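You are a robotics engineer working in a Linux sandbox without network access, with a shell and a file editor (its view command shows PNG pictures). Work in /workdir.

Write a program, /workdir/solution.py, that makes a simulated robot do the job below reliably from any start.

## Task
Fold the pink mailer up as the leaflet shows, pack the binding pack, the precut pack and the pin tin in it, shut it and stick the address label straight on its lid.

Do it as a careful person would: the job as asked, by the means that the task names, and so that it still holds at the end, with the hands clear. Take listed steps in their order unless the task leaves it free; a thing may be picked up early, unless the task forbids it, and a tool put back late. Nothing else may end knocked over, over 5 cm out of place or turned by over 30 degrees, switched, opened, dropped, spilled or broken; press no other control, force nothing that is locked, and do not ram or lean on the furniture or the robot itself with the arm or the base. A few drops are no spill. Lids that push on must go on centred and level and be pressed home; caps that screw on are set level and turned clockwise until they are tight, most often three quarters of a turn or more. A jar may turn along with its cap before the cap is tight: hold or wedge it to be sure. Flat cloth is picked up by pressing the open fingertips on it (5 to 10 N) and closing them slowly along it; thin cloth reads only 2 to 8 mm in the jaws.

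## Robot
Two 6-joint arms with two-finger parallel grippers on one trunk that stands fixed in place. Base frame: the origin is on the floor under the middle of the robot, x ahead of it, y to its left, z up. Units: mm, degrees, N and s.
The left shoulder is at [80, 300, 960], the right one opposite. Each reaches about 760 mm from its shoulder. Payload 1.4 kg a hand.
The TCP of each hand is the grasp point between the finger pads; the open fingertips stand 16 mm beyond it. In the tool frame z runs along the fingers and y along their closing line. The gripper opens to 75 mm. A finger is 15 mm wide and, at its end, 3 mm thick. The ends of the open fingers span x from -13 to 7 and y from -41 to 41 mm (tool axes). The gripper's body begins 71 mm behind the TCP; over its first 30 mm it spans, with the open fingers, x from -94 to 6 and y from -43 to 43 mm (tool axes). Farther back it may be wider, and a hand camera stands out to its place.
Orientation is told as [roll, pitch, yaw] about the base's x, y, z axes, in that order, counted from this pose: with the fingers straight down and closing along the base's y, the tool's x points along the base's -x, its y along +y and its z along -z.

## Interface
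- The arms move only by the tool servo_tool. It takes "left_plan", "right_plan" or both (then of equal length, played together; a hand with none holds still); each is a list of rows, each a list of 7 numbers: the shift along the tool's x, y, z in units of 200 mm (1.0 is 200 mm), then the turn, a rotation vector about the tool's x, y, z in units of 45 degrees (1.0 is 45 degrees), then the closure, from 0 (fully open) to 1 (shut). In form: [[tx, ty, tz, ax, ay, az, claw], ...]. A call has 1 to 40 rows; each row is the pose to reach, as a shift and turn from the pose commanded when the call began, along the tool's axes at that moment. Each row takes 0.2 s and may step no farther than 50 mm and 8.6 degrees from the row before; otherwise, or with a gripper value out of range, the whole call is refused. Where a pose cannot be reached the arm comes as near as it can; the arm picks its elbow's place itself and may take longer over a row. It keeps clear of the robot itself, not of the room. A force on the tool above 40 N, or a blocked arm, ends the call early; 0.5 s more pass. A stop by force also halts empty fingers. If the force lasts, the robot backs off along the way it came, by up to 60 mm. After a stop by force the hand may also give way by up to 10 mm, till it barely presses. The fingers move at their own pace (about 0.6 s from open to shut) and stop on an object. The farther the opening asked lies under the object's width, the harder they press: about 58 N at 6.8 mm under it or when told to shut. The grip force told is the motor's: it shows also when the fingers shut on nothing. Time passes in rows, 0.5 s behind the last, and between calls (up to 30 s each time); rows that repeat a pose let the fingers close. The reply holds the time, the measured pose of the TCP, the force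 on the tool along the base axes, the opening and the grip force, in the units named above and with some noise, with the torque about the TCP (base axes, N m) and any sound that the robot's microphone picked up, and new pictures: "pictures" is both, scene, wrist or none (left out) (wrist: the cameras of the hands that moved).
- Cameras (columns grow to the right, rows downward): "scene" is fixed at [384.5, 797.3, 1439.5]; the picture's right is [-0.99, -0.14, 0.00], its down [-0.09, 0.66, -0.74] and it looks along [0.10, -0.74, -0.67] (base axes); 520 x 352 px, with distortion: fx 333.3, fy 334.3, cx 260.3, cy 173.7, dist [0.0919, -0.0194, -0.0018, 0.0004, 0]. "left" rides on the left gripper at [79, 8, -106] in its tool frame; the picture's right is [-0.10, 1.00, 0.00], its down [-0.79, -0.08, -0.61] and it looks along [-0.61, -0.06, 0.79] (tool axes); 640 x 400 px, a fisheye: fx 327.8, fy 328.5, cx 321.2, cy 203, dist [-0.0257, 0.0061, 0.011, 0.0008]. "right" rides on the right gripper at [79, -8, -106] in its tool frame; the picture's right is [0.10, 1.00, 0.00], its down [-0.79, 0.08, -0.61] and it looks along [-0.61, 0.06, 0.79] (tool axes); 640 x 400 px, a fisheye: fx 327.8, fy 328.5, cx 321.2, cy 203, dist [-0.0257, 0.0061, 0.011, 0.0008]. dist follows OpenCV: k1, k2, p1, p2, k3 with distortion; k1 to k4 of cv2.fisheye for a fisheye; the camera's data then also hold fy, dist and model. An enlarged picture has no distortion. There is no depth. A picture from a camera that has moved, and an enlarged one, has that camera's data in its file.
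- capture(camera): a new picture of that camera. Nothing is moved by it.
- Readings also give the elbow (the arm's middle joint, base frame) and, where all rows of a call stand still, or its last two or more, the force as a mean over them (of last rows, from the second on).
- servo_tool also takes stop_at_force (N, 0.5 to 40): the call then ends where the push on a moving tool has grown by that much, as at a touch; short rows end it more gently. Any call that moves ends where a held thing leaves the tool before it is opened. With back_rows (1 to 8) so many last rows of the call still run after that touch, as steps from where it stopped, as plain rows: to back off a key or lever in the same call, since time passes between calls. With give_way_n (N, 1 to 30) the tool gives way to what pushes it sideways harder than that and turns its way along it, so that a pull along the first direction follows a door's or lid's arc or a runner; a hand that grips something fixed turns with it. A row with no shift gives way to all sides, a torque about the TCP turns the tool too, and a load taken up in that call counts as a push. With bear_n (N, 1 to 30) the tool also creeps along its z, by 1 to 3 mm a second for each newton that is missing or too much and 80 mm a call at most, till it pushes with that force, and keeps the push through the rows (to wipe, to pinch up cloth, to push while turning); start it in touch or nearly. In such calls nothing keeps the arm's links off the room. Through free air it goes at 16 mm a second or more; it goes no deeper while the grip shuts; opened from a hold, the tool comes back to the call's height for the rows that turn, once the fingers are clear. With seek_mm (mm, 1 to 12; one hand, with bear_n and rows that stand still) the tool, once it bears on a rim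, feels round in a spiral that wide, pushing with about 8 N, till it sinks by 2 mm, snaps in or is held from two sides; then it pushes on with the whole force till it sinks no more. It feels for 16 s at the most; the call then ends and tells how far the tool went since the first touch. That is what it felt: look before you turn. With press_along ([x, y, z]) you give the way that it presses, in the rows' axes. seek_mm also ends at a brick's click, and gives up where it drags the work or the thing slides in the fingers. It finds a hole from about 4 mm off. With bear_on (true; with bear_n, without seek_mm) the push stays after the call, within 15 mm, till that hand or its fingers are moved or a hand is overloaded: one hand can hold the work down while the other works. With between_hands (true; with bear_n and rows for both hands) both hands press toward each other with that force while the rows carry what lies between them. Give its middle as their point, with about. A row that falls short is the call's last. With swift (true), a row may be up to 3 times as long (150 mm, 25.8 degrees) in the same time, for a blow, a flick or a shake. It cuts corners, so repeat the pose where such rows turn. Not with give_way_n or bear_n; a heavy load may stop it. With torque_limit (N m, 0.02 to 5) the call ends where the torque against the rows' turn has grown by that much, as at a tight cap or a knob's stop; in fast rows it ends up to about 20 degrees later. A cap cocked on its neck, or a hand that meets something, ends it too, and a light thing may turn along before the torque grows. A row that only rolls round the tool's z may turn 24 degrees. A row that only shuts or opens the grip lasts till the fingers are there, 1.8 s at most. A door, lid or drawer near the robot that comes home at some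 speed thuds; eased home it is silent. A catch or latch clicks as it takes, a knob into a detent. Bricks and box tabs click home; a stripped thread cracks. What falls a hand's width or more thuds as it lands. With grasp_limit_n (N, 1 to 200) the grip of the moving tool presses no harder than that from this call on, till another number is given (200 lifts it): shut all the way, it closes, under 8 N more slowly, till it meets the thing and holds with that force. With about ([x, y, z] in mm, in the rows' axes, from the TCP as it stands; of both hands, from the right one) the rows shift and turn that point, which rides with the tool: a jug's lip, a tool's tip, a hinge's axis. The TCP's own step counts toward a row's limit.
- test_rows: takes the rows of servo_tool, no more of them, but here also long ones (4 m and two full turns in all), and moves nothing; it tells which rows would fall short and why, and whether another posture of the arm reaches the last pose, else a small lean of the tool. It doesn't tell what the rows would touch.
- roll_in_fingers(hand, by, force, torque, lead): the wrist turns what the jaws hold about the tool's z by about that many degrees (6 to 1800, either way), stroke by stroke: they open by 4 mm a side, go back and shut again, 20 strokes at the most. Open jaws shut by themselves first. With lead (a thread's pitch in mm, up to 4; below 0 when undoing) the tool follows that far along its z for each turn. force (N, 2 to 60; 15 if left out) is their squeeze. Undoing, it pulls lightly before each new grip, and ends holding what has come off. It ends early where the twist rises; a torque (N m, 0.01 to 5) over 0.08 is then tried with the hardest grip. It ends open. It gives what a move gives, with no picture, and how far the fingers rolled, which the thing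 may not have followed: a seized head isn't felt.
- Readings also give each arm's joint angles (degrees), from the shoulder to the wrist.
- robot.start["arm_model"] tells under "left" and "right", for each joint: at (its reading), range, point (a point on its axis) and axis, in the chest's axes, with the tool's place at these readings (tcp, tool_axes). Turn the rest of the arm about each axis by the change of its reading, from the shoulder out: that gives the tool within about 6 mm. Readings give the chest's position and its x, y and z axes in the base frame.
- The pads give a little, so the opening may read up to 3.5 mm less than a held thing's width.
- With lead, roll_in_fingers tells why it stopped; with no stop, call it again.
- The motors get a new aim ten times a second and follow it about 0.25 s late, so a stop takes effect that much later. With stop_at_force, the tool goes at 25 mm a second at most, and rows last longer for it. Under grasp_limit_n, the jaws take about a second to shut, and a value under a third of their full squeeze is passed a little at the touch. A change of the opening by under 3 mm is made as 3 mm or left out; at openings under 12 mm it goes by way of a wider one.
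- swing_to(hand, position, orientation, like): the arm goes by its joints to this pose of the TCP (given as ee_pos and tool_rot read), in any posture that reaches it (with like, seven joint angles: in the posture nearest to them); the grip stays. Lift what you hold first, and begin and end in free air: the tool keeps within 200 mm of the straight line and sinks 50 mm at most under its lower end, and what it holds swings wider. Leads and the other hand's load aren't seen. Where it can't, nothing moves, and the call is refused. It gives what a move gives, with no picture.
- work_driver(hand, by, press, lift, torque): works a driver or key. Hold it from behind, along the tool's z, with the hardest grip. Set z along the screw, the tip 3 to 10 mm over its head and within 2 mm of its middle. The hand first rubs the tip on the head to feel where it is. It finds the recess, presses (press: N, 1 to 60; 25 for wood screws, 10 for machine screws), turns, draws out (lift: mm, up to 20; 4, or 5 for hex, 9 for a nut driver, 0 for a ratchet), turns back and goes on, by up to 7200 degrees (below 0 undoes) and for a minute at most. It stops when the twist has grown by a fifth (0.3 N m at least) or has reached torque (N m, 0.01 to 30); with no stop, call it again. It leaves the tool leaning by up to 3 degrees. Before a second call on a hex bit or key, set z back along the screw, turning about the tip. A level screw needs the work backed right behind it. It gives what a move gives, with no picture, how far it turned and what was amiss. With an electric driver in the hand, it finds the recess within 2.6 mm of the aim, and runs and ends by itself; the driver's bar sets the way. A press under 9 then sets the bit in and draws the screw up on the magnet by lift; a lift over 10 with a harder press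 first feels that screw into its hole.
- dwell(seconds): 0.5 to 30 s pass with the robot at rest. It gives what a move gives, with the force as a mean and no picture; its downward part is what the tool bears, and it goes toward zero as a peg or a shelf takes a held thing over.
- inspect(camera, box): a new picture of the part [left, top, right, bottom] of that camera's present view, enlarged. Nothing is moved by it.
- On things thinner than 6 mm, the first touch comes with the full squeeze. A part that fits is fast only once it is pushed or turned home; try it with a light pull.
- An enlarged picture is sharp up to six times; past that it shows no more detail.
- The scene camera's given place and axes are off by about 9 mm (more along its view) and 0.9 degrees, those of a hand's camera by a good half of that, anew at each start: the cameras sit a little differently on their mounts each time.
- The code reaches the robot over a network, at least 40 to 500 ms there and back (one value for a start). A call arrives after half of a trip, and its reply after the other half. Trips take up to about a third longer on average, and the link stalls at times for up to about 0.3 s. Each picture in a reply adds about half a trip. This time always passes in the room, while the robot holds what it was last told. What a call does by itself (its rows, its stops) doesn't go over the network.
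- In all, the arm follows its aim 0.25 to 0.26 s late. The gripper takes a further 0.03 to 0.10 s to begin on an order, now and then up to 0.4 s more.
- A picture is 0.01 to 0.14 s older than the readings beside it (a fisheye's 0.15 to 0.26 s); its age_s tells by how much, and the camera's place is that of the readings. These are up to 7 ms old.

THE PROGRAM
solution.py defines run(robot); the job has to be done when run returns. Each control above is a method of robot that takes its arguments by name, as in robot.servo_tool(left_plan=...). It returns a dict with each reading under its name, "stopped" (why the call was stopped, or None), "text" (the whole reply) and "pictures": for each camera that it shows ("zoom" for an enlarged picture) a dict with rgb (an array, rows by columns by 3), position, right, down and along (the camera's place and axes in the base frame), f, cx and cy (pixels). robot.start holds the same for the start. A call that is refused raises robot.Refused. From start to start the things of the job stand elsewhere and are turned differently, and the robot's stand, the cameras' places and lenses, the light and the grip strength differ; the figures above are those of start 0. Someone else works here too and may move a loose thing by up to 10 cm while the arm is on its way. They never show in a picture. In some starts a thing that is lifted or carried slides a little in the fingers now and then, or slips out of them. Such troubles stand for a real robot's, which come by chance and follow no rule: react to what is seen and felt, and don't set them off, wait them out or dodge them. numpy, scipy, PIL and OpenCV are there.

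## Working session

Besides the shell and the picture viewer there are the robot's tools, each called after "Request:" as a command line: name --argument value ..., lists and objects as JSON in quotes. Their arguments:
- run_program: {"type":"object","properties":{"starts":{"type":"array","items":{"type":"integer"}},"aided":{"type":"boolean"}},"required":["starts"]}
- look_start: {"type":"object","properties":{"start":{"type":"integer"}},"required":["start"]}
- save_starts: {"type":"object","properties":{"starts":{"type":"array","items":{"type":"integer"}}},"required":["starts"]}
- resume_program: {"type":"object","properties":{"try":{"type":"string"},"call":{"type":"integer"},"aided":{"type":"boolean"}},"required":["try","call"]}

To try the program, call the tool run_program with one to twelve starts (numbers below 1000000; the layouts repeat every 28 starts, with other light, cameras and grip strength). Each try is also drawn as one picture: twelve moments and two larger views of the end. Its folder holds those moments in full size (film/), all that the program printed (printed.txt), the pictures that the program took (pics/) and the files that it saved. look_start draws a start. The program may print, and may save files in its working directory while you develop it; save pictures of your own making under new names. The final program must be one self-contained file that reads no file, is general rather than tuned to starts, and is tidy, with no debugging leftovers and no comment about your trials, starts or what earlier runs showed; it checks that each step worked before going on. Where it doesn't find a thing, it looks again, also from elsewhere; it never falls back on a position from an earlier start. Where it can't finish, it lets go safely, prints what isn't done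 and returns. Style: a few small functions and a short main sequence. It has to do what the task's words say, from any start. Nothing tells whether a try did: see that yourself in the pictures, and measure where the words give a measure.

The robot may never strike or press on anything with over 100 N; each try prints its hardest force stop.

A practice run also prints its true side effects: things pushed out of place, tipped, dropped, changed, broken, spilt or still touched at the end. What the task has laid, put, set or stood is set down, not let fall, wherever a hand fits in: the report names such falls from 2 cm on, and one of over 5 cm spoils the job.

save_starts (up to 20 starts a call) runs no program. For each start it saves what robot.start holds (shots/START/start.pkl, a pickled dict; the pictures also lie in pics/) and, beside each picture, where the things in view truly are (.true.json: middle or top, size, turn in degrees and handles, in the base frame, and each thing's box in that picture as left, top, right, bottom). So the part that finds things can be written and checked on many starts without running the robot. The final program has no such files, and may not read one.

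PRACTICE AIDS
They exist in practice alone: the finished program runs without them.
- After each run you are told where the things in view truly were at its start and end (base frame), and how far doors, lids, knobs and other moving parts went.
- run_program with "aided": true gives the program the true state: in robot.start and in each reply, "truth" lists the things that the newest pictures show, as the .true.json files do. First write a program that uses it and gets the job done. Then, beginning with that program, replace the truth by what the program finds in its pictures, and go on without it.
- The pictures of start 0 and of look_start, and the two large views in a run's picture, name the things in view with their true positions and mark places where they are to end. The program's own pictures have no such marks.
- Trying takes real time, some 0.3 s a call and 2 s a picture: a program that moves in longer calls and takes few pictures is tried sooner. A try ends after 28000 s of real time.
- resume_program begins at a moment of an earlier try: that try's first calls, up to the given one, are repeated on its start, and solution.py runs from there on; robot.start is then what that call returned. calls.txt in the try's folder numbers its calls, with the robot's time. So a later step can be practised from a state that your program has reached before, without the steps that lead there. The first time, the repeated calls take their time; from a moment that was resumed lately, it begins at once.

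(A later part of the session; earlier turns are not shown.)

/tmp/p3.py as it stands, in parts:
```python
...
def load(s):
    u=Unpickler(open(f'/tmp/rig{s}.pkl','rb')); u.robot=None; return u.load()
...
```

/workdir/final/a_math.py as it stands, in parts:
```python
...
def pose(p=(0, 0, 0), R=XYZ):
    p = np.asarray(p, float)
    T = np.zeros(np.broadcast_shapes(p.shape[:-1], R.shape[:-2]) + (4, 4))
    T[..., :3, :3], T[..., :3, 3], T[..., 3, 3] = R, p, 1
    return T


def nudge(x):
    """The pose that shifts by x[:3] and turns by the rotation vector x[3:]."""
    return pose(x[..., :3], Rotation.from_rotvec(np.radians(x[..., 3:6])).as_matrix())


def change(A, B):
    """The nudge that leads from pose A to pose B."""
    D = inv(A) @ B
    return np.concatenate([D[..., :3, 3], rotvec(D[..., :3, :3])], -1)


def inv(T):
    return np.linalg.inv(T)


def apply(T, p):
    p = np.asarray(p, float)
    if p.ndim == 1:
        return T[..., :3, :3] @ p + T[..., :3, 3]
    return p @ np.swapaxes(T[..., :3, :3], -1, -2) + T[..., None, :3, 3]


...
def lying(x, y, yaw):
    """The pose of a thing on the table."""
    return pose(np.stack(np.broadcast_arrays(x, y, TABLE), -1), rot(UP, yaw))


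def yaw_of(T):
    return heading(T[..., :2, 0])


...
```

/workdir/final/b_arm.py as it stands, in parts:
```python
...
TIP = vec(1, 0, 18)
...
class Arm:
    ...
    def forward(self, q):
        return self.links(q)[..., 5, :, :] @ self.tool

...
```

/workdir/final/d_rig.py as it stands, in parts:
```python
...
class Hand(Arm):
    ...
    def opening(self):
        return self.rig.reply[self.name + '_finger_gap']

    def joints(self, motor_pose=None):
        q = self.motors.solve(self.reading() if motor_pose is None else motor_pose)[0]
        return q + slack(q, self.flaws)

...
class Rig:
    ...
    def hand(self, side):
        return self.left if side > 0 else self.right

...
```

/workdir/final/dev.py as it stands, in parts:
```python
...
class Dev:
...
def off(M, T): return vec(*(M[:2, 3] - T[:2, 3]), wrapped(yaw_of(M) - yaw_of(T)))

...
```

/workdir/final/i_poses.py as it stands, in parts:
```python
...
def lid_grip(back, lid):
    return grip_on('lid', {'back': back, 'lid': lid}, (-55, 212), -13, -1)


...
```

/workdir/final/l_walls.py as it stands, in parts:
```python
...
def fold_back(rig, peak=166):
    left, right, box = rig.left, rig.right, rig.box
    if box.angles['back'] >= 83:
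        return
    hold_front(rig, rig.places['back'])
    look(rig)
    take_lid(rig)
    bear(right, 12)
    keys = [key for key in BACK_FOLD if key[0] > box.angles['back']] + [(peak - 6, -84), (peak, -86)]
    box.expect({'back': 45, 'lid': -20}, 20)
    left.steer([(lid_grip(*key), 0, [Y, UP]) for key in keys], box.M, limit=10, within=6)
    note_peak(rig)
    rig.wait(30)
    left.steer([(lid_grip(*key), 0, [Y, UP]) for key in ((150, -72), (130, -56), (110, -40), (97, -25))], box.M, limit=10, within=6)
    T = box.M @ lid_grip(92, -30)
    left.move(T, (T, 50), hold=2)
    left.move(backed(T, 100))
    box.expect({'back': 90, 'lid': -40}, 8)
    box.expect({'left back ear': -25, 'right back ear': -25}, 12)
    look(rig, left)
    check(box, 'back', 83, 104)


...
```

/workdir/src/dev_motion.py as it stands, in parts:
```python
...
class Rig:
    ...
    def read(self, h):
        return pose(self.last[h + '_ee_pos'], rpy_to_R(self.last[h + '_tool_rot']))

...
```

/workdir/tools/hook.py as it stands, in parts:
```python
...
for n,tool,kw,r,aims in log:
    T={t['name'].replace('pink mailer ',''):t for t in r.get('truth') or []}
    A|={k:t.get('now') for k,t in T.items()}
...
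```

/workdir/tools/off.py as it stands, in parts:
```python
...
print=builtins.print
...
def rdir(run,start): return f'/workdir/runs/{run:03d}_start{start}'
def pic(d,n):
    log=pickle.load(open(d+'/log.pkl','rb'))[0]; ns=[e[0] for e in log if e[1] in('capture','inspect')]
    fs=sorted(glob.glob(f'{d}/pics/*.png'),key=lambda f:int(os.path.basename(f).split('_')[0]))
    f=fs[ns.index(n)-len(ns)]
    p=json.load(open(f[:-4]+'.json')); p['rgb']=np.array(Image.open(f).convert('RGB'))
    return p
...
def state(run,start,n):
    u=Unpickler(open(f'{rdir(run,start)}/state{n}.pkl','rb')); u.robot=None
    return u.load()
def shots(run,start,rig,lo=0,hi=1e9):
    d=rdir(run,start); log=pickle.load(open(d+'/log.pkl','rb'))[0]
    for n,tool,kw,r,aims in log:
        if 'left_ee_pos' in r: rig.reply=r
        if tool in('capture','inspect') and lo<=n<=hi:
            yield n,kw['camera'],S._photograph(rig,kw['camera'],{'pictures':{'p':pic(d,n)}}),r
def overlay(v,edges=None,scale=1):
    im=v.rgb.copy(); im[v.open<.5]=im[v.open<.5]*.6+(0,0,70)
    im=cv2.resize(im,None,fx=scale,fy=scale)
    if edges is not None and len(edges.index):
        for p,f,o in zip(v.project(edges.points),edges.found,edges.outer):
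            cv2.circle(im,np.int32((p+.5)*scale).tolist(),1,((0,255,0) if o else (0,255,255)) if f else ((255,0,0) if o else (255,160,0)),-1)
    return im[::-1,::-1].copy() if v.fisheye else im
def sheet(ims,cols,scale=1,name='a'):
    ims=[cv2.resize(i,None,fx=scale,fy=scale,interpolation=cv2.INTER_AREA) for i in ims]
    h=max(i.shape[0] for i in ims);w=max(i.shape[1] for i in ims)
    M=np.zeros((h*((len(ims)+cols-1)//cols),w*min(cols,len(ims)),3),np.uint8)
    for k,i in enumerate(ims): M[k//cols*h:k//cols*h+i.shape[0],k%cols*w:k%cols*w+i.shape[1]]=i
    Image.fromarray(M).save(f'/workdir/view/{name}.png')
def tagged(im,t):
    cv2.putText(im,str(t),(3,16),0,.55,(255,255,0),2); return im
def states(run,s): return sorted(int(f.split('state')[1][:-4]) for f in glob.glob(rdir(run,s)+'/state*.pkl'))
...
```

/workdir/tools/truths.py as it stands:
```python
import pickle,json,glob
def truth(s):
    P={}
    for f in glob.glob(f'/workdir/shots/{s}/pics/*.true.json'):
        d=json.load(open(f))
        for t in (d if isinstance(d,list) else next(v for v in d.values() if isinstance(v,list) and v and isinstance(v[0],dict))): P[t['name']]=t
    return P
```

View /workdir/view/a.png

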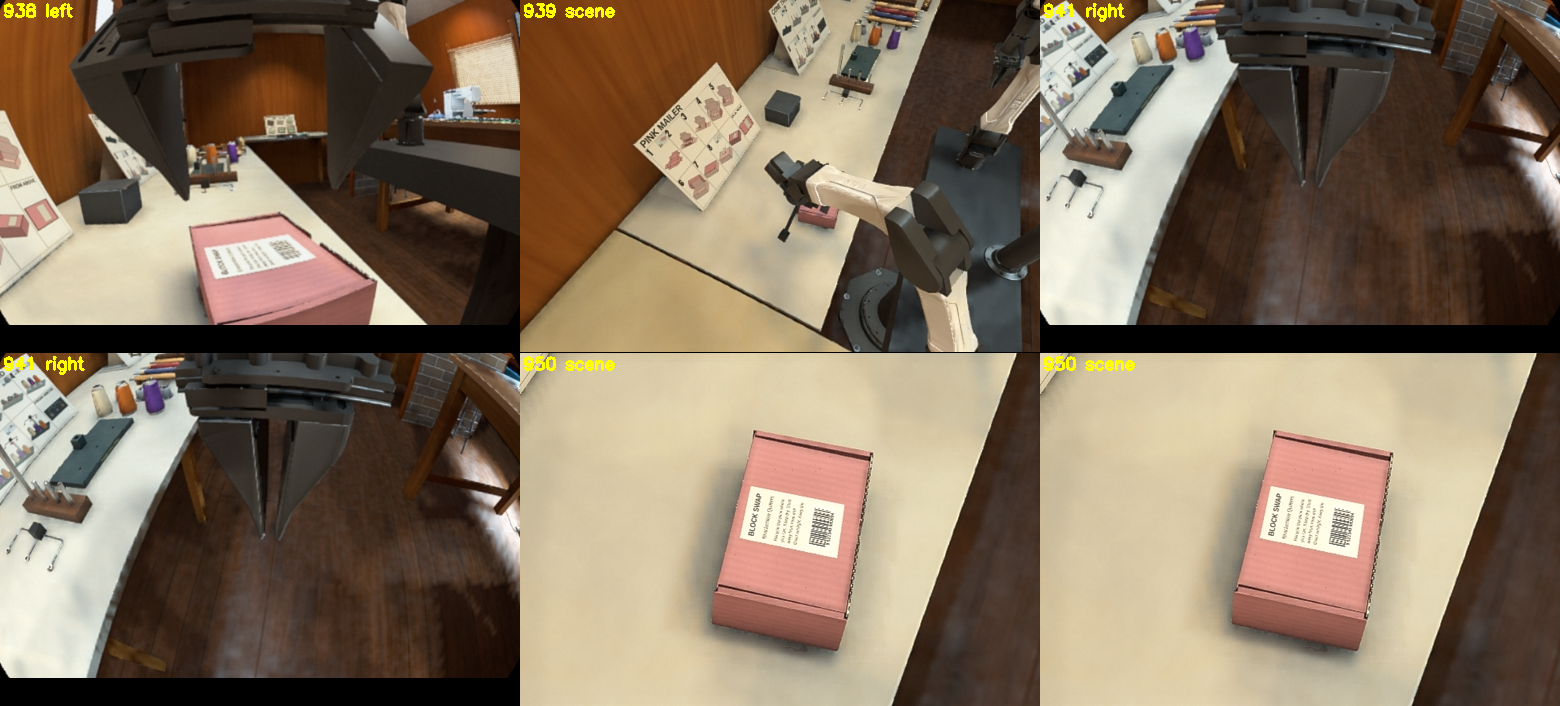

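```bash
cd /workdir && for s in 1 14 20 23 16 4 6 2 13; do echo "-- $s"; grep -E "peek fold_back|peek fold_side|== 4|== 5|== 6|click" runs/068_start$s/out.txt -A1 | grep -vE "^--|==" | sed -e 's/true \[[^]]*\] off \[[^]]*\]//' -e 's/peek //' -e 's/(\(30\|45\|-20\))//g' | cut -c1-135 | awk '!seen[$0]++' | head -16; done
```

```text
-- 1
[379] fold_back  lid=-76 back=142 lbe=-41(0) rbe=-42(0)
[389] look 154/0.73  lid=-41(-44) lbe=-42(-25) rbe=-42(-25)
[394] look 264/0.84  lid=-41(-45) lbe=-42(-47) rbe=-42(-26)
[445] fold_side  lid=-41(-46) li=10(0) lt=11(0) back=84 lo=18(0) rbe=-42(-23)
[462] fold_side  lid=-41(-46) li=63 lt=101 back=86 lo=90 rbe=-42(-23)
   [465] *** {'heard': 'click, click'}
[470] look 228/0.84  lid=-41(-46) rbe=-42(-38)
[475] look 238/0.83  lid=-41(-46) rbe=-42(-38)
[539] fold_side  lid=-45 rbe=86 ro=19(0) rt=9(0) ri=8(0)
[556] fold_side  lid=-45 ro=89 rt=101 ri=63
   [559] *** {'heard': 'click, click'}
[567] look 276/0.67  lid=-45
[573] look 277/0.66  lid=-45
-- 14
[473] fold_back  rbe=-34(0) back=155 lid=-76 lbe=-33(0)
[483] look 205/0.81  rbe=-37 lid=-38(-42) lbe=-37(-25)
[488] look 257/0.91  rbe=-37 lid=-38(-43) lbe=-37(-41)
[539] fold_side  rbe=-36(-43) lo=21(0) back=84 lid=-38(-43) lbe=86 lt=9(0) li=9(0)
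[556] fold_side  rbe=-36(-43) lfe=119(90) lo=91 back=84 lid=-38(-43) lbe=101(88) lt=82 li=8
   [561] *** {'stopped': 'stopped in row 2 (left hand): the force on the tool passed its limit at 40 N (the readings are from after the
[596] fold_side  rbe=-33 lo=52 back=85 lid=-42 lbe=86 lt=54(22) li=6(37)
[613] fold_side  rbe=-33 lfe=127(90) lo=61 lid=-42 lbe=124(87) lt=94 li=16
   [617] *** {'stopped': 'stopped in row 5 (left hand): the force on the tool passed its limit at 42 N (the readings are from after the
[650] fold_side  rbe=-31 lo=52 back=86 lid=-43 lt=57(23) li=8(41)
[667] fold_side  rbe=-31 lfe=98(90) lo=50 lid=-43 lbe=98(87) lt=101 li=12
   [671] *** {'stopped': 'stopped in row 4 (left hand): the force on the tool passed its limit at 42 N (the readings are from after the
-- 20
[382] fold_back  lbe=-30(0) rbe=-30(0) back=154 lid=-74
[392] look 142/0.79  lbe=-30(-25) rbe=-30 lid=-38
[397] look 199/0.83  lbe=-30 rbe=-30 back=85 lid=-38(-42)
[447] fold_side  li=9(0) lt=10(0) lo=21(0) lbe=86 rbe=-29 back=82 lid=-40
[464] fold_side  li=73 lt=89 lo=89 rbe=-29 back=84 lid=-40
[474] look 310/0.90  li=95(31) lt=84(19) rbe=-27 back=84 lid=-40
[479] look 297/0.88  li=95(37) lt=84(13) rbe=-27 back=84 lid=-40
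[543] fold_side  li=95(37) lt=86(14) ro=19(0) rt=9(0) ri=9(0) rbe=85 back=84 lid=-41
[560] fold_side  li=95(37) lt=85(14) ro=90 rt=103 ri=60 rbe=90(85) back=84 lid=-41
   [563] *** {'heard': 'click, click'}
[568] look 133/0.72  li=94(37) lt=86(13) back=84 lid=-41
[569] look 90/0.79  li=94(36) lt=86(13) back=84 lid=-41
-- 23
[395] fold_back  lbe=-28(0) back=153 front=90(86) rbe=-28(0) lid=-71
[405] look 146/0.78  lbe=-18 back=84 front=90(86) rbe=-18 lid=-36
[410] look 186/0.73  lbe=-18 back=82 rbe=-18 lid=-36
[459] fold_side  lo=20(0) lt=10(0) li=10(0) lbe=84 back=78 rbe=-15(-18) lid=-36
[476] fold_side  lo=90 lt=46 li=112 lbe=89(85) back=80 rbe=-15(-18) lid=-36
[486] look 253/0.81  lo=51 lt=32(52) li=71(51) lbe=84 back=82 rbe=-15 lid=-36
[519] fold_side  lo=51 lt=32(53) li=71(55) lbe=84 back=81 rbe=-15 lid=-38
[536] fold_side  lo=61 lt=29 li=87 lbe=135(85) lfe=136(88) back=86(82) rbe=-15 lid=-38
   [539] *** {'stopped': 'stopped in row 5 (left hand): the force on the tool passed its limit at 42 N (the readings are from after the
[576] fold_side  lo=51(47) lt=32(18) li=71(-10) lbe=90(85) back=82 rbe=-14 lid=-38
[593] fold_side  lo=57 lt=34 li=83 lbe=133(85) lfe=139(89) back=86 rbe=-14 lid=-38
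   [596] *** {'stopped': 'stopped in row 6 (left hand): the force on the tool passed its limit at 42 N (the readings are from after the
-- 16
[414] fold_back  rbe=-31(0) back=154 lid=-74 lbe=-31(0)
[424] look 198/0.87  rbe=-34 lid=-37 lbe=-34(-25)
[429] look 241/0.88  rbe=-34 back=86 lid=-37(-40) lbe=-34
[479] fold_side  rbe=-33 back=83 lid=-37(-40) lbe=84 lfe=86 lo=22(0) lt=9(0) li=8(0)
[496] fold_side  rbe=-33 back=85 lid=-37(-40) lbe=90(86) lo=90 lt=98 li=66
   [499] *** {'heard': 'click, click'}
[504] look 243/0.91  rbe=-33 lid=-37(-41)
[509] look 244/0.90  rbe=-33 lid=-37(-41)
[575] fold_side  ri=8(0) rt=9(0) ro=21(0) rbe=85 lid=-40
[592] fold_side  ri=55 rt=104 ro=90 rbe=90(86) lid=-40
   [595] *** {'heard': 'click, click'}
[600] look 168/0.74  lid=-40
[601] look 121/0.82  lid=-40
-- 4
[370] fold_back  lbe=-38(0) back=144 rbe=-38(0) lid=-76
[380] look 151/0.73  lbe=-39(-25) rbe=-39(-21) lid=-40
[385] look 254/0.87  lbe=-39 rbe=-39 lid=-40
[436] fold_side  lo=21(0) lt=9(0) li=9(0) lbe=86 back=84 rbe=-38(-23) lid=-40(-43)
[453] fold_side  lo=89 lt=101 li=60 back=86 rbe=-38(-23) lid=-40(-43)
   [456] *** {'heard': 'click, click'}
[461] look 290/0.88  rbe=-38(-34) lid=-40(-43)
[466] look 290/0.90  rbe=-34 lid=-40(-43)
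[529] fold_side  ro=21(0) rt=9(0) ri=9(0) rbe=84 lid=-43
[546] fold_side  ro=89 rt=101 ri=61 rbe=90(86) lid=-43
   [549] *** {'heard': 'click, click'}
[554] look 183/0.83  lid=-43
[555] look 127/0.91  lid=-43
-- 6
[402] fold_back  rbe=-51(0) back=143 lid=-80 lbe=-51(0)
[412] look 142/0.77  rbe=-39(-25) lid=-39(-43) lbe=-39(-25)
[417] look 249/0.91  rbe=-39(-26) lid=-39(-43) lbe=-39(-43)
[468] fold_side  rbe=-38(-22) back=84 lid=-42 lo=21(0) lt=10(0) li=9(0) lbe=86
[485] fold_side  rbe=-38(-22) back=86 lid=-42 lo=89 lt=101 li=59
   [488] *** {'heard': 'click, click'}
[493] look 275/0.94  rbe=-38 lid=-42
[498] look 291/0.94  rbe=-38 lid=-42
[560] fold_side  ri=8(0) rt=9(0) ro=20(0) rbe=86 lid=-42
[577] fold_side  ri=60 rt=101 ro=89 lid=-42
   [580] *** {'heard': 'click, click'}
[585] look 173/0.80  lid=-42
[586] look 117/0.93  lid=-42
-- 2
[412] fold_back  rbe=-42(0) back=130 lid=-78 lbe=-42(0)
[422] look 131/0.80  rbe=-42(-36) lid=-42 lbe=-42(-25)
[427] look 186/0.81  rbe=-42(-37) lid=-42 lbe=-42
[478] fold_side  rbe=-41(-37) back=85 lid=-42 lo=20(0) lt=11(0) li=10(0) lbe=88(91)
[495] fold_side  rbe=-41(-37) lid=-42 lo=89 lt=101 li=61
   [498] *** {'heard': 'click, click'}
[503] look 245/0.88  rbe=-41 lid=-42(-45)
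[508] look 252/0.85  rbe=-41 lid=-42(-45)
[572] fold_side  ri=8(0) rt=9(0) ro=20(0) rbe=85 lid=-45
[589] fold_side  ri=2 rt=92 rfe=91(88) ro=90 rbe=92(87) lid=-45
   [593] *** {'stopped': 'stopped in row 4 (right hand): the force on the tool passed its limit at 40 N (the readings are from after th
[627] fold_side  ri=2(41) rt=60(23) ro=51 rbe=86 lid=-46
[644] fold_side  ri=12 rt=158 rfe=99(88) ro=-0 rbe=99(87) lid=-46
[654] look 159/0.72  ri=14(61) rt=141(42) ro=12(17) rbe=85 lid=-46
[687] fold_side  ri=14(67) rt=93 ro=12(15) rbe=85 lid=-46
[704] fold_side  ri=13 rt=87 ro=11 rbe=85 lid=-46
-- 13
[405] fold_back  rbe=-34(0) back=130 lbe=-34(0) lid=-76
[415] look 142/0.73  rbe=-30 lbe=-30(-25) lid=-39
[420] look 181/0.87  rbe=-30 back=84(88) lbe=-29 lid=-39(-43)
[470] fold_side  lo=19(0) lt=10(0) li=10(0) rbe=-30 back=82 lbe=84 lid=-39(-42)
[487] fold_side  lo=89 lt=92 li=71 rbe=-30 back=84 lid=-39(-42)
   [490] *** {'heard': 'click, click'}
[495] look 228/0.91  rbe=-30 lid=-39(-42)
[500] look 243/0.91  rbe=-28 lid=-39(-42)
[564] fold_side  rfe=85 ri=8(0) rt=9(0) ro=18(0) rbe=83 lid=-42
[581] fold_side  ri=63 rt=101 ro=89 rbe=90(84) lid=-42
   [584] *** {'heard': 'click, click'}
[589] look 169/0.77  lid=-42
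[590] look 100/0.85  lid=-42
```

```bash
cd /workdir && tail -22 runs/068_start19/out.txt | cut -c1-260; grep -h "tip " runs/068_start*/out.txt | grep -E "front=" | cut -c1-170
```

```text
[312] look 447/0.93 true [484  70 741  11   0] off [9.5 3.5 0.3] 
[323] tip 229/0.84 seen [-2.8 -2.9 20.8 -4.5  0.2 -1. ] true [-15.2  -2.5  20.8  -5.3  -0.   -1.7] front z 31 (33) true [479  68 762  10   5] off [14.5  5.5  1.3] lo=-6(0) lt=-11(0) li=-11(0)
[340] look 409/0.93 true [478  74 741  10   0] off [10.1  6.3  0.6] front=27
[361] peek fold_front true [478  74 741  10   0] off [10.1  6.3  0.6] front=136(45)
[369] look 463/0.95 true [478  76 741  10   0] off [11.6  3.2  0.6] front=81
== 3 raise the front wall done: call 371 t=720 cpu=22 mem=311
[376] look 401/0.94 true [478  76 741  10   0] off [11.3  3.1  0.5] front=81
[391] look 349/0.88 true [392 119 741 -42   0] off [11.1  3.   0.5] front=81
[399] look 201/0.87 true [401 127 742 -49   0] off [11.6  1.5  0.5] 
[406] tip 35/0.29 seen [-0.8 -1.5  2.5  2.9  0.9  0.3] true [-6.7 -7.6 -7.4 -4.7 -0.5 -1.2] front z 45 (52) true [406 125 781 -50  15] off [6.6 3.5 1.5] rt=7(0) ri=6(0) front=83(89)
   [409] !!! the left hand missed the lid ['fold_back:1725', 'take_lid:1712']
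[420] look 251/0.99 true [405 124 741 -49   0] off [9.6 3.1 0.5] front=81
[425] look 380/0.85 true [405 124 741 -49   0] off [10.6  3.3  0.4] front=81
[431] look 208/0.93 true [405 125 742 -49   1] off [12.9  0.   0.3] 
[438] tip 30/0.24 seen [-2.4  2.9  3.2  2.7 -0.9  1.1] true [ -8.5 -11.1  -8.6  -4.9  -0.8  -0.4] front z 45 (51) true [408 121 780 -49  15] off [9.9 4.  0.3] rt=7(0) ri=6(0) front=84(88)
   [442] !!! the left hand missed the lid ['fold_back:1725', 'take_lid:1712']
[453] look 254/0.92 true [407 120 741 -49   0] off [11.6  1.7  0.8] front=81
[458] look 385/0.89 true [407 120 741 -49   0] off [10.4  3.3  1.2] front=81
[465] look 208/0.88 true [408 120 742 -49   1] off [12.9  1.1  0.8] 
[472] tip 26/0.27 seen [-1.6 -3.7  3.2  2.6  0.9  3.7] true [ -8.5 -12.2  -8.7  -5.2  -0.9  -0.2] front z 44 (51) true [410 116 780 -48  15] off [10.9  5.1 -0.2] rt=7(0) ri=6(0) front=83(87)
   [476] !!! the left hand missed the lid ['fold_back:1725', 'take_lid:1712']
== FAILED in raise the back wall at call 486: Failed('fold_back failed 3 times') ['attempt:2144']
[345] tip 36/0.27 seen [ 0.3 -0.8  1.6 -4.7 -2.9  0.5] true [ 0.1 -0.4 -6.7 -4.8 -0.7 -0.5] front z 57 (51) true [354 -10 781 -68  15] off [-2.8  5.3  1. ] front=84(89) r
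[371] tip 189/0.69 seen [  3.8   0.6   6.6 -10.2  -0.5  -0.3] true [-2.4 -8.  -6.8 -4.9 -0.7 -0.2] front z 74 (51) true [398   7 781 -62  15] off [5.5 6.2 0.5] ri=6(0) rt
[439] tip 181/0.69 seen [-3.9 -4.3 -2.8 -2.3 -1.6 -1.1] true [ 7.9 -7.1 -3.6 -4.3 -0.6 -2. ] front z 51 (51) true [402   9 781 -64  15] off [-0.5 15.1  2.2] front=84(87) 
[380] tip 178/0.79 seen [-1.3 -0.8 -5.9 -3.7 -0.7 -0.1] true [-1.4  3.9 -7.6 -5.2 -0.7  0.4] front z 50 (51) true [410   6 781 -62  15] off [-5.5  1.5 -0.3] ri=6(0) rt=8(
[406] tip 35/0.29 seen [-0.8 -1.5  2.5  2.9  0.9  0.3] true [-6.7 -7.6 -7.4 -4.7 -0.5 -1.2] front z 45 (52) true [406 125 781 -50  15] off [6.6 3.5 1.5] rt=7(0) ri=6(0) f
[438] tip 30/0.24 seen [-2.4  2.9  3.2  2.7 -0.9  1.1] true [ -8.5 -11.1  -8.6  -4.9  -0.8  -0.4] front z 45 (51) true [408 121 780 -49  15] off [9.9 4.  0.3] rt=7(0) ri=
[472] tip 26/0.27 seen [-1.6 -3.7  3.2  2.6  0.9  3.7] true [ -8.5 -12.2  -8.7  -5.2  -0.9  -0.2] front z 44 (51) true [410 116 780 -48  15] off [10.9  5.1 -0.2] rt=7(0) 
[379] tip 169/0.75 seen [-4.  -2.5  0.5 -9.6 -2.6  0.8] true [-0.6 -2.7 -6.7 -5.1 -0.7 -0.1] front z 67 (52) true [409   4 781 -62  15] off [-0.3  5.6 -0.2] ri=6(0) rt=8(
[350] tip 163/0.68 seen [-4.  -4.1 -0.  -9.2 -3.   1.1] true [ 8.3 -7.  -4.6 -4.6 -1.  -1.5] front z 65 (50) true [406  -5 780 -64  15] off [ 0.1 15.1  2. ] front=84(87) 
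[364] tip 109/0.66 seen [ -4.9  -4.4  -0.5 -11.9  -3.1   1.6] true [ -8.9 -10.7 -10.8  -5.2  -1.4   0.8] front z 70 (48) true [398  10 778 -61  14] off [10.5  0.7 -1. ] r
[334] tip 210/0.75 seen [-1.   0.2  4.1 -9.4 -1.2 -0.1] true [-4.7 -1.7 -8.4 -5.1 -0.8  0.6] front z 71 (51) true [403   8 780 -61  15] off [ 0.6  0.8 -0.6] front=84(89) 
[368] tip 184/0.69 seen [ -0.1   0.9   6.6 -10.   -0.5   0.2] true [-4.3  8.3 -8.7 -5.5 -0.6  1.4] front z 74 (52) true [414  13 781 -60  15] off [-8.5 -3.5 -1.9] ri=6(0)
```

```bash
cd /workdir && grep -h "tip " runs/068_start*/out.txt | grep -E "front=" | cut -c125-260; python3 - <<'E'
exec(open('/workdir/tools/off.py').read())
ims=[]
for st,n0,n in ((19,371,406),(4,None,None),(1,None,None)):
    if n is None:
        L=open(rdir(68,st)+'/out.txt').read().split('\n'); n=[int(l[1:4]) for l in L if 'tip ' in l and 'front=' in l][0]; n0=[k for k in states(68,st) if k<n][-1]
    rig=state(68,st,n0)[0]; Dev.rig=rig
    for k,cam,v,r in shots(68,st,rig,n-3,n):
        im=overlay(v); ims.append(tagged(cv2.resize(im,None,fx=520/im.shape[1],fy=520/im.shape[1]),f'{st} {k}'))
sheet(ims[0::2]+ims[1::2],3)
E
```

```text
1 -68  15] off [-2.8  5.3  1. ] front=84(89) rt=8(0) ri=6(0)
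   7 781 -62  15] off [5.5 6.2 0.5] ri=6(0) rt=8(0) front=84(88)
81 -64  15] off [-0.5 15.1  2.2] front=84(87) ri=5(0) rt=8(0)
81 -62  15] off [-5.5  1.5 -0.3] ri=6(0) rt=8(0) front=83(90)
1 -50  15] off [6.6 3.5 1.5] rt=7(0) ri=6(0) front=83(89)
121 780 -49  15] off [9.9 4.  0.3] rt=7(0) ri=6(0) front=84(88)
116 780 -48  15] off [10.9  5.1 -0.2] rt=7(0) ri=6(0) front=83(87)
81 -62  15] off [-0.3  5.6 -0.2] ri=6(0) rt=8(0) front=82(88)
80 -64  15] off [ 0.1 15.1  2. ] front=84(87) rt=8(0) ri=6(0)
e [398  10 778 -61  14] off [10.5  0.7 -1. ] ri=5(0) rt=8(0) front=83(86)
80 -61  15] off [ 0.6  0.8 -0.6] front=84(89) rt=7(0) ri=6(0)
  13 781 -60  15] off [-8.5 -3.5 -1.9] ri=6(0) rt=8(0) front=83(88)
```

View /workdir/view/a.png

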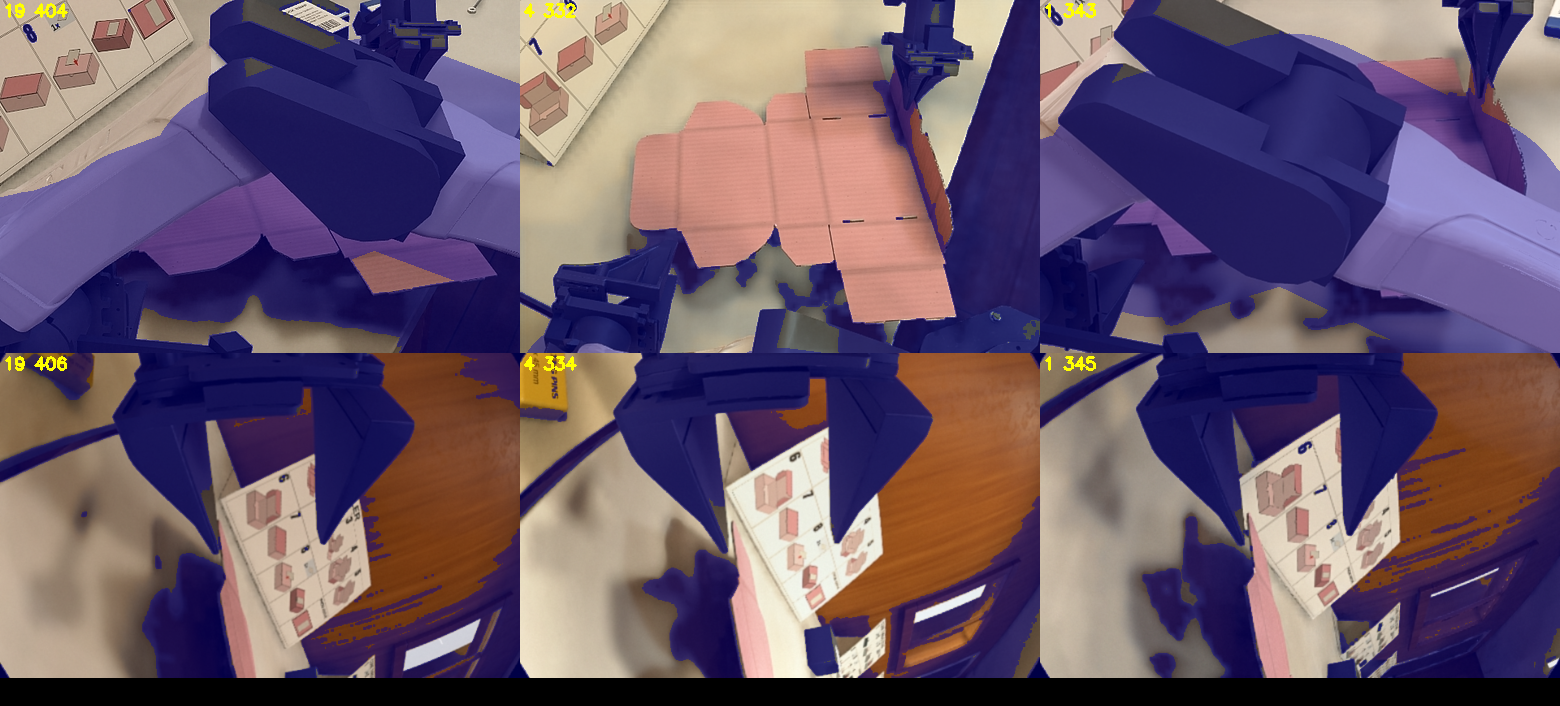

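```bash
cd /workdir
cat > tools/back.py <<'E'
exec(open('/workdir/tools/off.py').read())
run=int(sys.argv[1])
for st in map(int,sys.argv[2:]):
    L=open(rdir(run,st)+'/out.txt').read().split('\n'); n1=[int(l[1:l.index(']')]) for l in L if 'peek fold_back' in l][0]
    est=[l for l in L if '] look' in l and int(l[1:l.index(']')])<=n1][-1]
    offs=np.array(est.split('off [')[1].split(']')[0].split(),float); M0=np.array(est.split('true [')[1].split(']')[0].split(),float)
    M0=lying(M0[0]+offs[0],M0[1]+offs[1],M0[3]+offs[2])
    rig=state(run,st,[n for n in states(run,st) if n<=n1][-1])[0]; Dev.rig=rig; hand=rig.left
    log=pickle.load(open(rdir(run,st)+'/log.pkl','rb'))[0]; A={}; print('--',st, 'goal',np.int32(apply(lid_grip(166,-86),TIP)))
    for n,tool,kw,r,aims in log:
        T={t['name'].replace('pink mailer ',''):t for t in r.get('truth') or []}
        A|={k:t.get('now') for k,t in T.items()}
        if 'pink mailer' in T: m=T['pink mailer']
        if n1-7<=n<=n1+2 and 'left_ee_pos' in r:
            rig.reply=r; P=inv(M0)@hand.pose(); Q=inv(M0)@hand.forward(hand.joints(aims['left'][0]))
            print(n,tool[:5],np.int32(apply(P,TIP)),'aim',np.int32(apply(Q,TIP)),'turn',np.int32(change(inv(M0)@hand.pose(),lid_grip(166,-86))[3:]),[A.get(k) for k in ('back wall','lid','left back ear','front wall')],np.int32([*m['centre'],m['yaw'],m['tilt']]),hand.opening())
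E
python3 tools/back.py 68 23 20 2 6 13
```

```text
-- 23 goal [-55  14 106]
388 servo [-60  33 120] aim [-57  24 111] turn [-3  0  9] [140.2, -69.8, -1.9, 89.8] [390   7 741 -64   0] 1.2
389 servo [-60  21 118] aim [-58  12 102] turn [-2  1  3] [144.8, -68.1, -6.3, 89.9] [391   6 741 -64   0] 1.2
390 servo [-60  21 116] aim [-60  12  97] turn [-2  1  3] [146.3, -69.2, -9.5, 89.8] [391   6 741 -64   0] 1.2
391 servo [-60  13 114] aim [-63   4  88] turn [-1  1  0] [149.2, -68.5, -15.1, 89.8] [391   6 741 -64   0] 1.2
392 servo [-60  13 113] aim [-66   4  82] turn [-1  1  0] [150.3, -69.1, -20.3, 89.8] [392   6 741 -64   0] 1.2
393 servo [-59  12 112] aim [-68   4  77] turn [-1  1  0] [151.4, -69.9, -23.5, 89.8] [392   6 741 -64   0] 1.2
394 servo [-60  12 110] aim [-70   5  73] turn [-1  1  0] [152.6, -71.3, -27.0, 89.8] [392   6 741 -64   0] 1.2
396 dwell [-60  11 109] aim [-70   5  73] turn [-1  0  0] [154.3, -73.1, -36.0, 89.8] [392   5 741 -64   0] 1.2
397 servo [-58  19 122] aim [-54  23 121] turn [-1  0  0] [141.6, -61.8, -18.1, 89.9] [392   5 741 -64   0] 1.2
-- 20 goal [-55  14 106]
375 servo [-56  23 120] aim [-62  13  94] turn [-1  1  3] [145.6, -68.8, -9.0, 89.3] [401  -7 741 -65   0] 1.2
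376 servo [-56  22 119] aim [-65  12  87] turn [-1  1  3] [146.6, -69.9, -11.3, 89.3] [402  -7 741 -65   0] 1.2
377 servo [-56  22 118] aim [-68  11  81] turn [-1  1  3] [147.6, -70.9, -13.8, 89.3] [402  -7 741 -65   0] 1.2
378 servo [-56  14 116] aim [-72   2  71] turn [-1  1  0] [150.0, -69.5, -18.0, 89.3] [402  -7 741 -66   0] 1.2
379 servo [-56  13 114] aim [-76   1  64] turn [-1  1  0] [151.6, -71.1, -22.5, 89.3] [402  -7 741 -66   0] 1.2
380 servo [-57  13 112] aim [-78   2  60] turn [0 1 0] [153.2, -72.6, -26.8, 89.3] [402  -7 741 -66   0] 1.2
381 servo [-57  13 111] aim [-77   3  61] turn [0 1 0] [154.0, -73.5, -29.5, 89.3] [402  -7 741 -66   0] 1.2
383 dwell [-57  11 106] aim [-77   3  61] turn [0 0 0] [159.2, -78.7, -55.3, 89.3] [402  -7 741 -66   0] 1.2
384 servo [-56  20 121] aim [-54  23 121] turn [-1  0  1] [147.8, -68.7, -34.0, 89.3] [402  -7 741 -66   0] 1.2
-- 2 goal [-55  14 106]
405 servo [-56  21 120] aim [-65  18  88] turn [-1  1  5] [130.5, -74.3, -14.0, 89.3] [402   3 741 -64   0] 1.2
406 servo [-56  21 119] aim [-68  18  81] turn [-1  1  5] [130.5, -75.4, -19.3, 89.3] [402   3 741 -64   0] 1.2
407 servo [-56  20 117] aim [-71  18  76] turn [-1  1  5] [130.5, -76.6, -22.5, 89.3] [402   3 741 -64   0] 1.2
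408 servo [-56  14 116] aim [-75  10  66] turn [-1  1  1] [130.5, -75.5, -27.6, 89.2] [402   3 741 -64   0] 1.2
409 servo [-56  12 114] aim [-77  10  62] turn [0 1 1] [130.5, -76.4, -33.0, 89.2] [402   3 741 -64   0] 1.2
410 servo [-56  12 114] aim [-77  11  62] turn [0 1 1] [130.5, -76.5, -36.5, 89.2] [402   3 741 -64   0] 1.2
411 servo [-56  12 113] aim [-77  12  62] turn [0 1 1] [130.5, -78.2, -40.7, 89.1] [402   3 741 -64   0] 1.2
413 dwell [-57  11 105] aim [-77  12  62] turn [0 0 1] [130.5, -85.8, -73.9, 89.0] [402   3 741 -64   0] 1.2
414 servo [-56  20 121] aim [-55  23 121] turn [-1  0  2] [130.5, -72.3, -43.8, 88.9] [403   3 741 -65   0] 1.2
-- 6 goal [-55  14 106]
395 servo [-55  21 119] aim [-66  14  85] turn [-1  1  4] [142.6, -74.2, -15.3, 89.8] [403  12 741 -61   0] 1.0
396 servo [-56  21 117] aim [-69  14  79] turn [-1  1  4] [142.6, -76.1, -20.0, 89.7] [403  12 741 -61   0] 1.0
397 servo [-56  20 116] aim [-71  14  75] turn [-1  1  4] [142.6, -77.1, -24.0, 89.7] [403  12 741 -61   0] 1.0
398 servo [-56  13 114] aim [-75   6  65] turn [0 1 1] [142.6, -76.6, -29.3, 89.7] [403  12 741 -61   0] 1.0
399 servo [-56  12 113] aim [-77   6  61] turn [0 1 0] [142.6, -77.8, -36.7, 89.7] [403  12 741 -61   0] 1.0
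400 servo [-56  12 112] aim [-77   8  61] turn [0 1 0] [142.6, -78.2, -43.5, 89.6] [403  12 741 -61   0] 1.0
401 servo [-56  12 110] aim [-77   9  62] turn [0 1 0] [142.6, -79.7, -48.9, 89.6] [404  12 741 -61   0] 1.0
403 dwell [-56  12 106] aim [-77   9  62] turn [0 0 0] [142.6, -84.3, -69.2, 89.6] [404  12 741 -62   0] 1.0
404 servo [-55  19 123] aim [-55  23 121] turn [-1  0  1] [142.6, -70.7, -38.8, 89.6] [404  12 741 -62   0] 1.0
-- 13 goal [-55  14 106]
398 servo [-53  22 120] aim [-63  15  91] turn [-1  1  4] [129.5, -71.0, -10.5, 89.9] [387   8 741 -61   0] 1.3
399 servo [-53  22 118] aim [-66  14  84] turn [-1  1  4] [129.5, -73.5, -14.5, 89.8] [387   8 741 -61   0] 1.3
400 servo [-54  22 118] aim [-69  14  79] turn [0 1 4] [129.5, -74.2, -18.0, 89.8] [387   9 741 -61   0] 1.3
401 servo [-53  15 116] aim [-73   4  68] turn [0 1 1] [129.5, -73.1, -22.7, 89.8] [387   9 741 -61   0] 1.3
402 servo [-54  15 115] aim [-77   3  62] turn [0 1 1] [129.5, -73.9, -27.4, 89.7] [387   9 741 -61   0] 1.2
403 servo [-53  14 113] aim [-77   3  61] turn [0 1 1] [129.5, -75.6, -29.5, 89.7] [387   9 741 -61   0] 1.2
404 servo [-54  14 113] aim [-77   3  61] turn [0 1 1] [129.5, -75.8, -33.3, 89.7] [387   9 741 -61   0] 1.2
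406 dwell [-54  13 108] aim [-77   3  61] turn [0 0 0] [129.5, -79.8, -55.9, 89.6] [388   9 741 -62   0] 1.2
407 servo [-53  23 126] aim [-54  23 121] turn [0 0 1] [129.5, -63.4, -30.3, 89.5] [388   9 741 -62   0] 1.2
```

```bash
cd /workdir && head -24 runs/068_start25/out.txt | cut -c1-250; echo; tail -32 runs/068_start9/out.txt | cut -c1-250
```

```text
== 0 find the mailer done: call 110 t=238 cpu=6 mem=311
[346.   0.] 476 [('front', [534, 20, 13], 1.3), ('back', [447, 36, -57], 1.1), ('left', [450, 50, -72], 2.5), ('right', [450, -20, -104], 1.6), ('lid', [429, -40, -77], 0.8)]
== 1 find the packs done: call 141 t=314 cpu=16 mem=311
[158] put binding pack right [ 600 -300    0] true [604.0, -305.0, 748.0] 0 in box [-401.4  248.5    8. ]
   [177] !!! the pin tin is not between the fingers ['park:1433', 'pick:1380']
[186] look 218/0.96 true [512 158 741 133   0] off [-5.1  3.5 -0.3] 
   [190] !!! the pin tin has been moved ['park:1433', 'pick:1375']
[199] look 217/0.96 true [512 158 741 133   0] off [-5.   3.6 -0.3] 
   [210] !!! the left hand cannot reach its work ['park:1433', 'pick:1382', 'move:414', 'move:506', 'motor_pose:410']
[219] look 218/0.96 true [512 158 741 133   0] off [-5.1  3.4 -0.3] 
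   [231] !!! the left hand cannot reach its work ['park:1433', 'pick:1382', 'move:414', 'move:506', 'motor_pose:410']
   [239] !!! park failed 4 times ['clear_table:1442', 'attempt:2144']
[248] look 216/0.95 true [512 158 741 133   0] off [-5.1  3.4 -0.3] 
   [261] !!! the left hand cannot reach its work ['park:1433', 'pick:1382', 'move:414', 'move:506', 'motor_pose:410']
[270] look 218/0.96 true [512 158 741 133   0] off [-5.1  3.4 -0.3] 
   [282] !!! the left hand cannot reach its work ['park:1433', 'pick:1382', 'move:414', 'move:506', 'motor_pose:410']
[291] look 217/0.96 true [512 158 741 133   0] off [-5.   3.5 -0.2] 
   [301] !!! the left hand cannot reach its work ['park:1433', 'pick:1382', 'move:414', 'move:506', 'motor_pose:410']
[310] look 217/0.96 true [512 158 741 133   0] off [-5.1  3.4 -0.3] 
   [323] !!! the left hand cannot reach its work ['park:1433', 'pick:1382', 'move:414', 'move:506', 'motor_pose:410']
   [331] !!! park failed 4 times ['clear_table:1442', 'attempt:2144']
[340] look 219/0.96 true [512 158 741 133   0] off [-5.   3.5 -0.2] 
   [350] !!! the left hand cannot reach its work ['park:1433', 'pick:1382', 'move:414', 'move:506', 'motor_pose:410']
   [357] *** {'stopped': 'stopped in row 25 (left hand): the arm was blocked; the commanded pose is now the measured one'}

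== 0 find the mailer done: call 109 t=241 cpu=6 mem=311
[185.  -0.] 472 [('front', [376, -60, 13], 1.1), ('back', [335, 10, -70], 1.0), ('left', [450, 62, -72], 1.4), ('right', [410, 100, -101], 1.3), ('lid', [373, -80, -80], -0.0)]
== 1 find the packs done: call 140 t=321 cpu=17 mem=311
[157] put binding pack right [ 260 -420  -90] true [266.0, -428.0, 748.0] 0 in box [476.1  99.1   8. ]
[178] put pin tin left [280 420 -30] true [308.0, 419.0, 748.0] 0 in box [-349.6  -94.     8. ]
[196] put precut pack left [240 540   0] true [270.0, 539.0, 748.0] 0 in box [-454.5 -163.6    8. ]
== 2 move the packs aside done: call 198 t=446 cpu=20 mem=311
[199] look 115/0.94 true [ 302   57  741 -106    0] off [-18.4   1.4   0.9] 
[200] look 114/0.94 true [ 302   57  741 -106    0] off [-18.7   1.5   1. ] 
   [203] *** {'right hand out of reach, approached as far as the arm can': 'row 38 (row 38: the arm would meet the other arm; short by 12.0 mm and 2.0 degrees)'}
   [203] !!! the right hand fell short of its way ['fold_front:1649', 'get_under_front:1627', 'drag_to_edge:1530', 'drag:1498', 'travel:454', 'move:414', 'move:509', 'play:534']
[214] look 234/0.98 true [ 302   57  741 -106    0] off [-18.5   1.6   0.8] 
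[215] look 235/0.98 true [ 302   57  741 -106    0] off [-18.5   1.7   0.9] 
[216] look 233/0.97 true [ 302   57  741 -106    0] off [-18.4   1.7   0.8] 
   [219] *** {'right hand out of reach, approached as far as the arm can': 'row 38 (row 38: the arm would meet the other arm; short by 10.0 mm and 1.0 degrees)'}
   [219] !!! the right hand fell short of its way ['fold_front:1649', 'get_under_front:1627', 'drag_to_edge:1530', 'drag:1498', 'travel:454', 'move:414', 'move:509', 'play:534']
   [221] *** {'left hand out of reach, approached as far as the arm can': 'row 5 (row 5: the arm would meet the other arm; short by 3.0 mm and 0.0 degrees)'}
   [224] *** {'right hand out of reach, approached as far as the arm can': 'row 5 (row 5: the arm would meet the other arm; short by 6.0 mm and 0.0 degrees)'}
[230] look 233/0.97 true [ 302   57  741 -106    0] off [-18.5   1.7   0.9] 
[231] look 233/0.97 true [ 302   57  741 -106    0] off [-18.5   2.1   0.9] 
[232] look 232/0.96 true [ 302   57  741 -106    0] off [-18.5   2.3   0.9] 
   [235] *** {'right hand out of reach, approached as far as the arm can': 'row 38 (row 38: the arm would meet the other arm; short by 13.0 mm and 2.0 degrees)'}
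   [235] !!! the right hand fell short of its way ['fold_front:1649', 'get_under_front:1627', 'drag_to_edge:1530', 'drag:1498', 'travel:454', 'move:414', 'move:509', 'play:534']
   [237] *** {'left hand out of reach, approached as far as the arm can': 'row 5 (row 5: the arm would meet the other arm; short by 14.0 mm and 0.0 degrees)'}
   [240] *** {'right hand out of reach, approached as far as the arm can': 'row 5 (row 5: the arm would meet the other arm; short by 16.0 mm and 0.0 degrees)'}
== FAILED in raise the front wall at call 245: Failed('fold_front failed 3 times') ['attempt:2144']
```

```bash
cd /workdir && python3 - <<'E'
exec(open('/workdir/tools/off.py').read())
log=pickle.load(open(rdir(68,25)+'/log.pkl','rb'))[0]
rig=state(68,25,141)[0]; Dev.rig=rig
print([(p.name,np.int32([*p.T[:2,3],yaw_of(p.T)])) for p in rig.packs])
for n,tool,kw,r,aims in log:
    if 160<=n<=212 and 'left_ee_pos' in r:
        rig.reply=r; t=[t for t in r.get('truth') or [] if t['name']=='pin tin']
        P=rig.left.pose(); print(n,tool[:5],np.int32(apply(P,TIP)),P[:3,2],rig.left.opening(),[(x['centre'],x['yaw']) for x in t])
E
```

```text
[('binding pack', array([ 520, -158,  -35], dtype=int32)), ('pin tin', array([708, 289, -54], dtype=int32)), ('precut pack', array([533, 400,   9], dtype=int32))]
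162 servo [330 300 954] [ 0.01 -0.   -1.  ] 74.9 [([719.0, 289.0, 748.0], 127.0)]
163 swing [330 300 954] [ 0.01 -0.   -1.  ] 74.9 [([719.0, 289.0, 748.0], 127.0)]
164 servo [330 300 954] [ 0.01 -0.   -1.  ] 74.9 [([719.0, 289.0, 748.0], 127.0)]
166 servo [330 300 954] [ 0.01 -0.   -1.  ] 74.9 [([719.0, 289.0, 748.0], 127.0)]
167 swing [330 300 954] [ 0.01 -0.   -1.  ] 74.9 [([719.0, 289.0, 748.0], 127.0)]
168 servo [656 254 811] [ 0.57  0.41 -0.71] 74.9 [([719.0, 289.0, 748.0], 127.0)]
169 swing [656 253 811] [ 0.57  0.41 -0.71] 74.9 [([719.0, 289.0, 748.0], 127.0)]
170 servo [656 253 811] [ 0.57  0.41 -0.71] 74.9 [([719.0, 289.0, 748.0], 127.0)]
172 servo [701 278 769] [ 0.57  0.43 -0.7 ] 74.9 [([728.0, 352.0, 748.0], 128.0)]
173 servo [695 279 760] [ 0.55  0.43 -0.72] 74.9 [([732.0, 373.0, 748.0], 130.0)]
174 servo [698 278 764] [ 0.56  0.43 -0.71] 74.9 [([732.0, 373.0, 748.0], 130.0)]
175 servo [710 287 744] [ 0.56  0.43 -0.71] 74.9 [([732.0, 373.0, 748.0], 130.0)]
176 servo [713 288 747] [ 0.57  0.43 -0.7 ] 74.9 [([732.0, 373.0, 748.0], 130.0)]
177 servo [713 290 747] [ 0.57  0.43 -0.7 ] 0.0 [([732.0, 373.0, 748.0], 130.0)]
178 servo [712 290 744] [ 0.57  0.43 -0.7 ] 14.8 [([732.0, 373.0, 748.0], 130.0)]
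179 servo [678 265 803] [ 0.56  0.43 -0.71] 14.8 [([732.0, 373.0, 748.0], 130.0)]
180 swing [678 265 803] [ 0.56  0.43 -0.71] 14.8 [([732.0, 373.0, 748.0], 130.0)]
181 servo [678 265 803] [ 0.56  0.43 -0.71] 14.8 [([732.0, 373.0, 748.0], 130.0)]
182 servo [678 265 803] [ 0.56  0.43 -0.71] 14.8 [([732.0, 373.0, 748.0], 130.0)]
183 swing [678 265 803] [ 0.56  0.43 -0.71] 14.8 [([732.0, 373.0, 748.0], 130.0)]
184 servo [ 69 543 954] [-0.  0. -1.] 14.8 [([732.0, 373.0, 748.0], 130.0)]
185 swing [ 69 542 954] [-0.    0.01 -1.  ] 14.8 [([732.0, 373.0, 748.0], 130.0)]
187 servo [660 251 814] [ 0.56  0.43 -0.71] 74.9 [([732.0, 373.0, 748.0], 130.0)]
188 swing [661 250 812] [ 0.56  0.42 -0.71] 74.9 [([732.0, 373.0, 748.0], 130.0)]
189 servo [661 250 812] [ 0.56  0.42 -0.71] 74.9 [([732.0, 373.0, 748.0], 130.0)]
191 servo [662 250 813] [ 0.56  0.42 -0.71] 74.9 [([732.0, 373.0, 748.0], 130.0)]
192 servo [629 225 870] [ 0.57  0.42 -0.71] 74.9 [([732.0, 373.0, 748.0], 130.0)]
193 swing [627 225 869] [ 0.56  0.42 -0.71] 74.9 [([732.0, 373.0, 748.0], 130.0)]
194 servo [627 225 869] [ 0.56  0.42 -0.71] 74.9 [([732.0, 373.0, 748.0], 130.0)]
195 servo [627 225 869] [ 0.56  0.42 -0.71] 74.9 [([732.0, 373.0, 748.0], 130.0)]
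196 swing [627 225 869] [ 0.56  0.42 -0.71] 74.9 [([732.0, 373.0, 748.0], 130.0)]
197 servo [ 70 541 955] [-0.  0. -1.] 74.9 [([732.0, 373.0, 748.0], 130.0)]
198 swing [ 69 541 954] [-0.01  0.   -1.  ] 74.9 [([732.0, 373.0, 748.0], 130.0)]
200 servo [674 328 814] [ 0.54  0.45 -0.71] 74.9 [([732.0, 373.0, 748.0], 130.0)]
201 swing [674 329 813] [ 0.54  0.45 -0.71] 74.9 [([732.0, 373.0, 748.0], 130.0)]
202 servo [675 329 813] [ 0.54  0.45 -0.71] 74.9 [([732.0, 373.0, 748.0], 130.0)]
204 servo [714 363 766] [ 0.56  0.45 -0.7 ] 74.9 [([732.0, 373.0, 748.0], 130.0)]
205 servo [713 363 766] [ 0.55  0.45 -0.7 ] 74.9 [([732.0, 373.0, 748.0], 130.0)]
206 servo [717 375 747] [ 0.55  0.45 -0.7 ] 74.9 [([732.0, 374.0, 748.0], 130.0)]
207 servo [723 375 750] [ 0.57  0.44 -0.69] 74.9 [([732.0, 374.0, 748.0], 130.0)]
208 servo [720 374 746] [ 0.56  0.44 -0.7 ] 74.9 [([732.0, 374.0, 748.0], 130.0)]
209 servo [723 372 747] [ 0.57  0.44 -0.69] 74.9 [([732.0, 374.0, 748.0], 130.0)]
210 servo [720 375 742] [ 0.56  0.44 -0.7 ] 59.7 [([728.0, 378.0, 748.0], 128.0)]
211 servo [720 374 742] [ 0.56  0.44 -0.7 ] 74.5 [([729.0, 378.0, 748.0], 128.0)]
212 servo [683 350 799] [ 0.55  0.44 -0.71] 74.5 [([729.0, 378.0, 748.0], 128.0)]
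```

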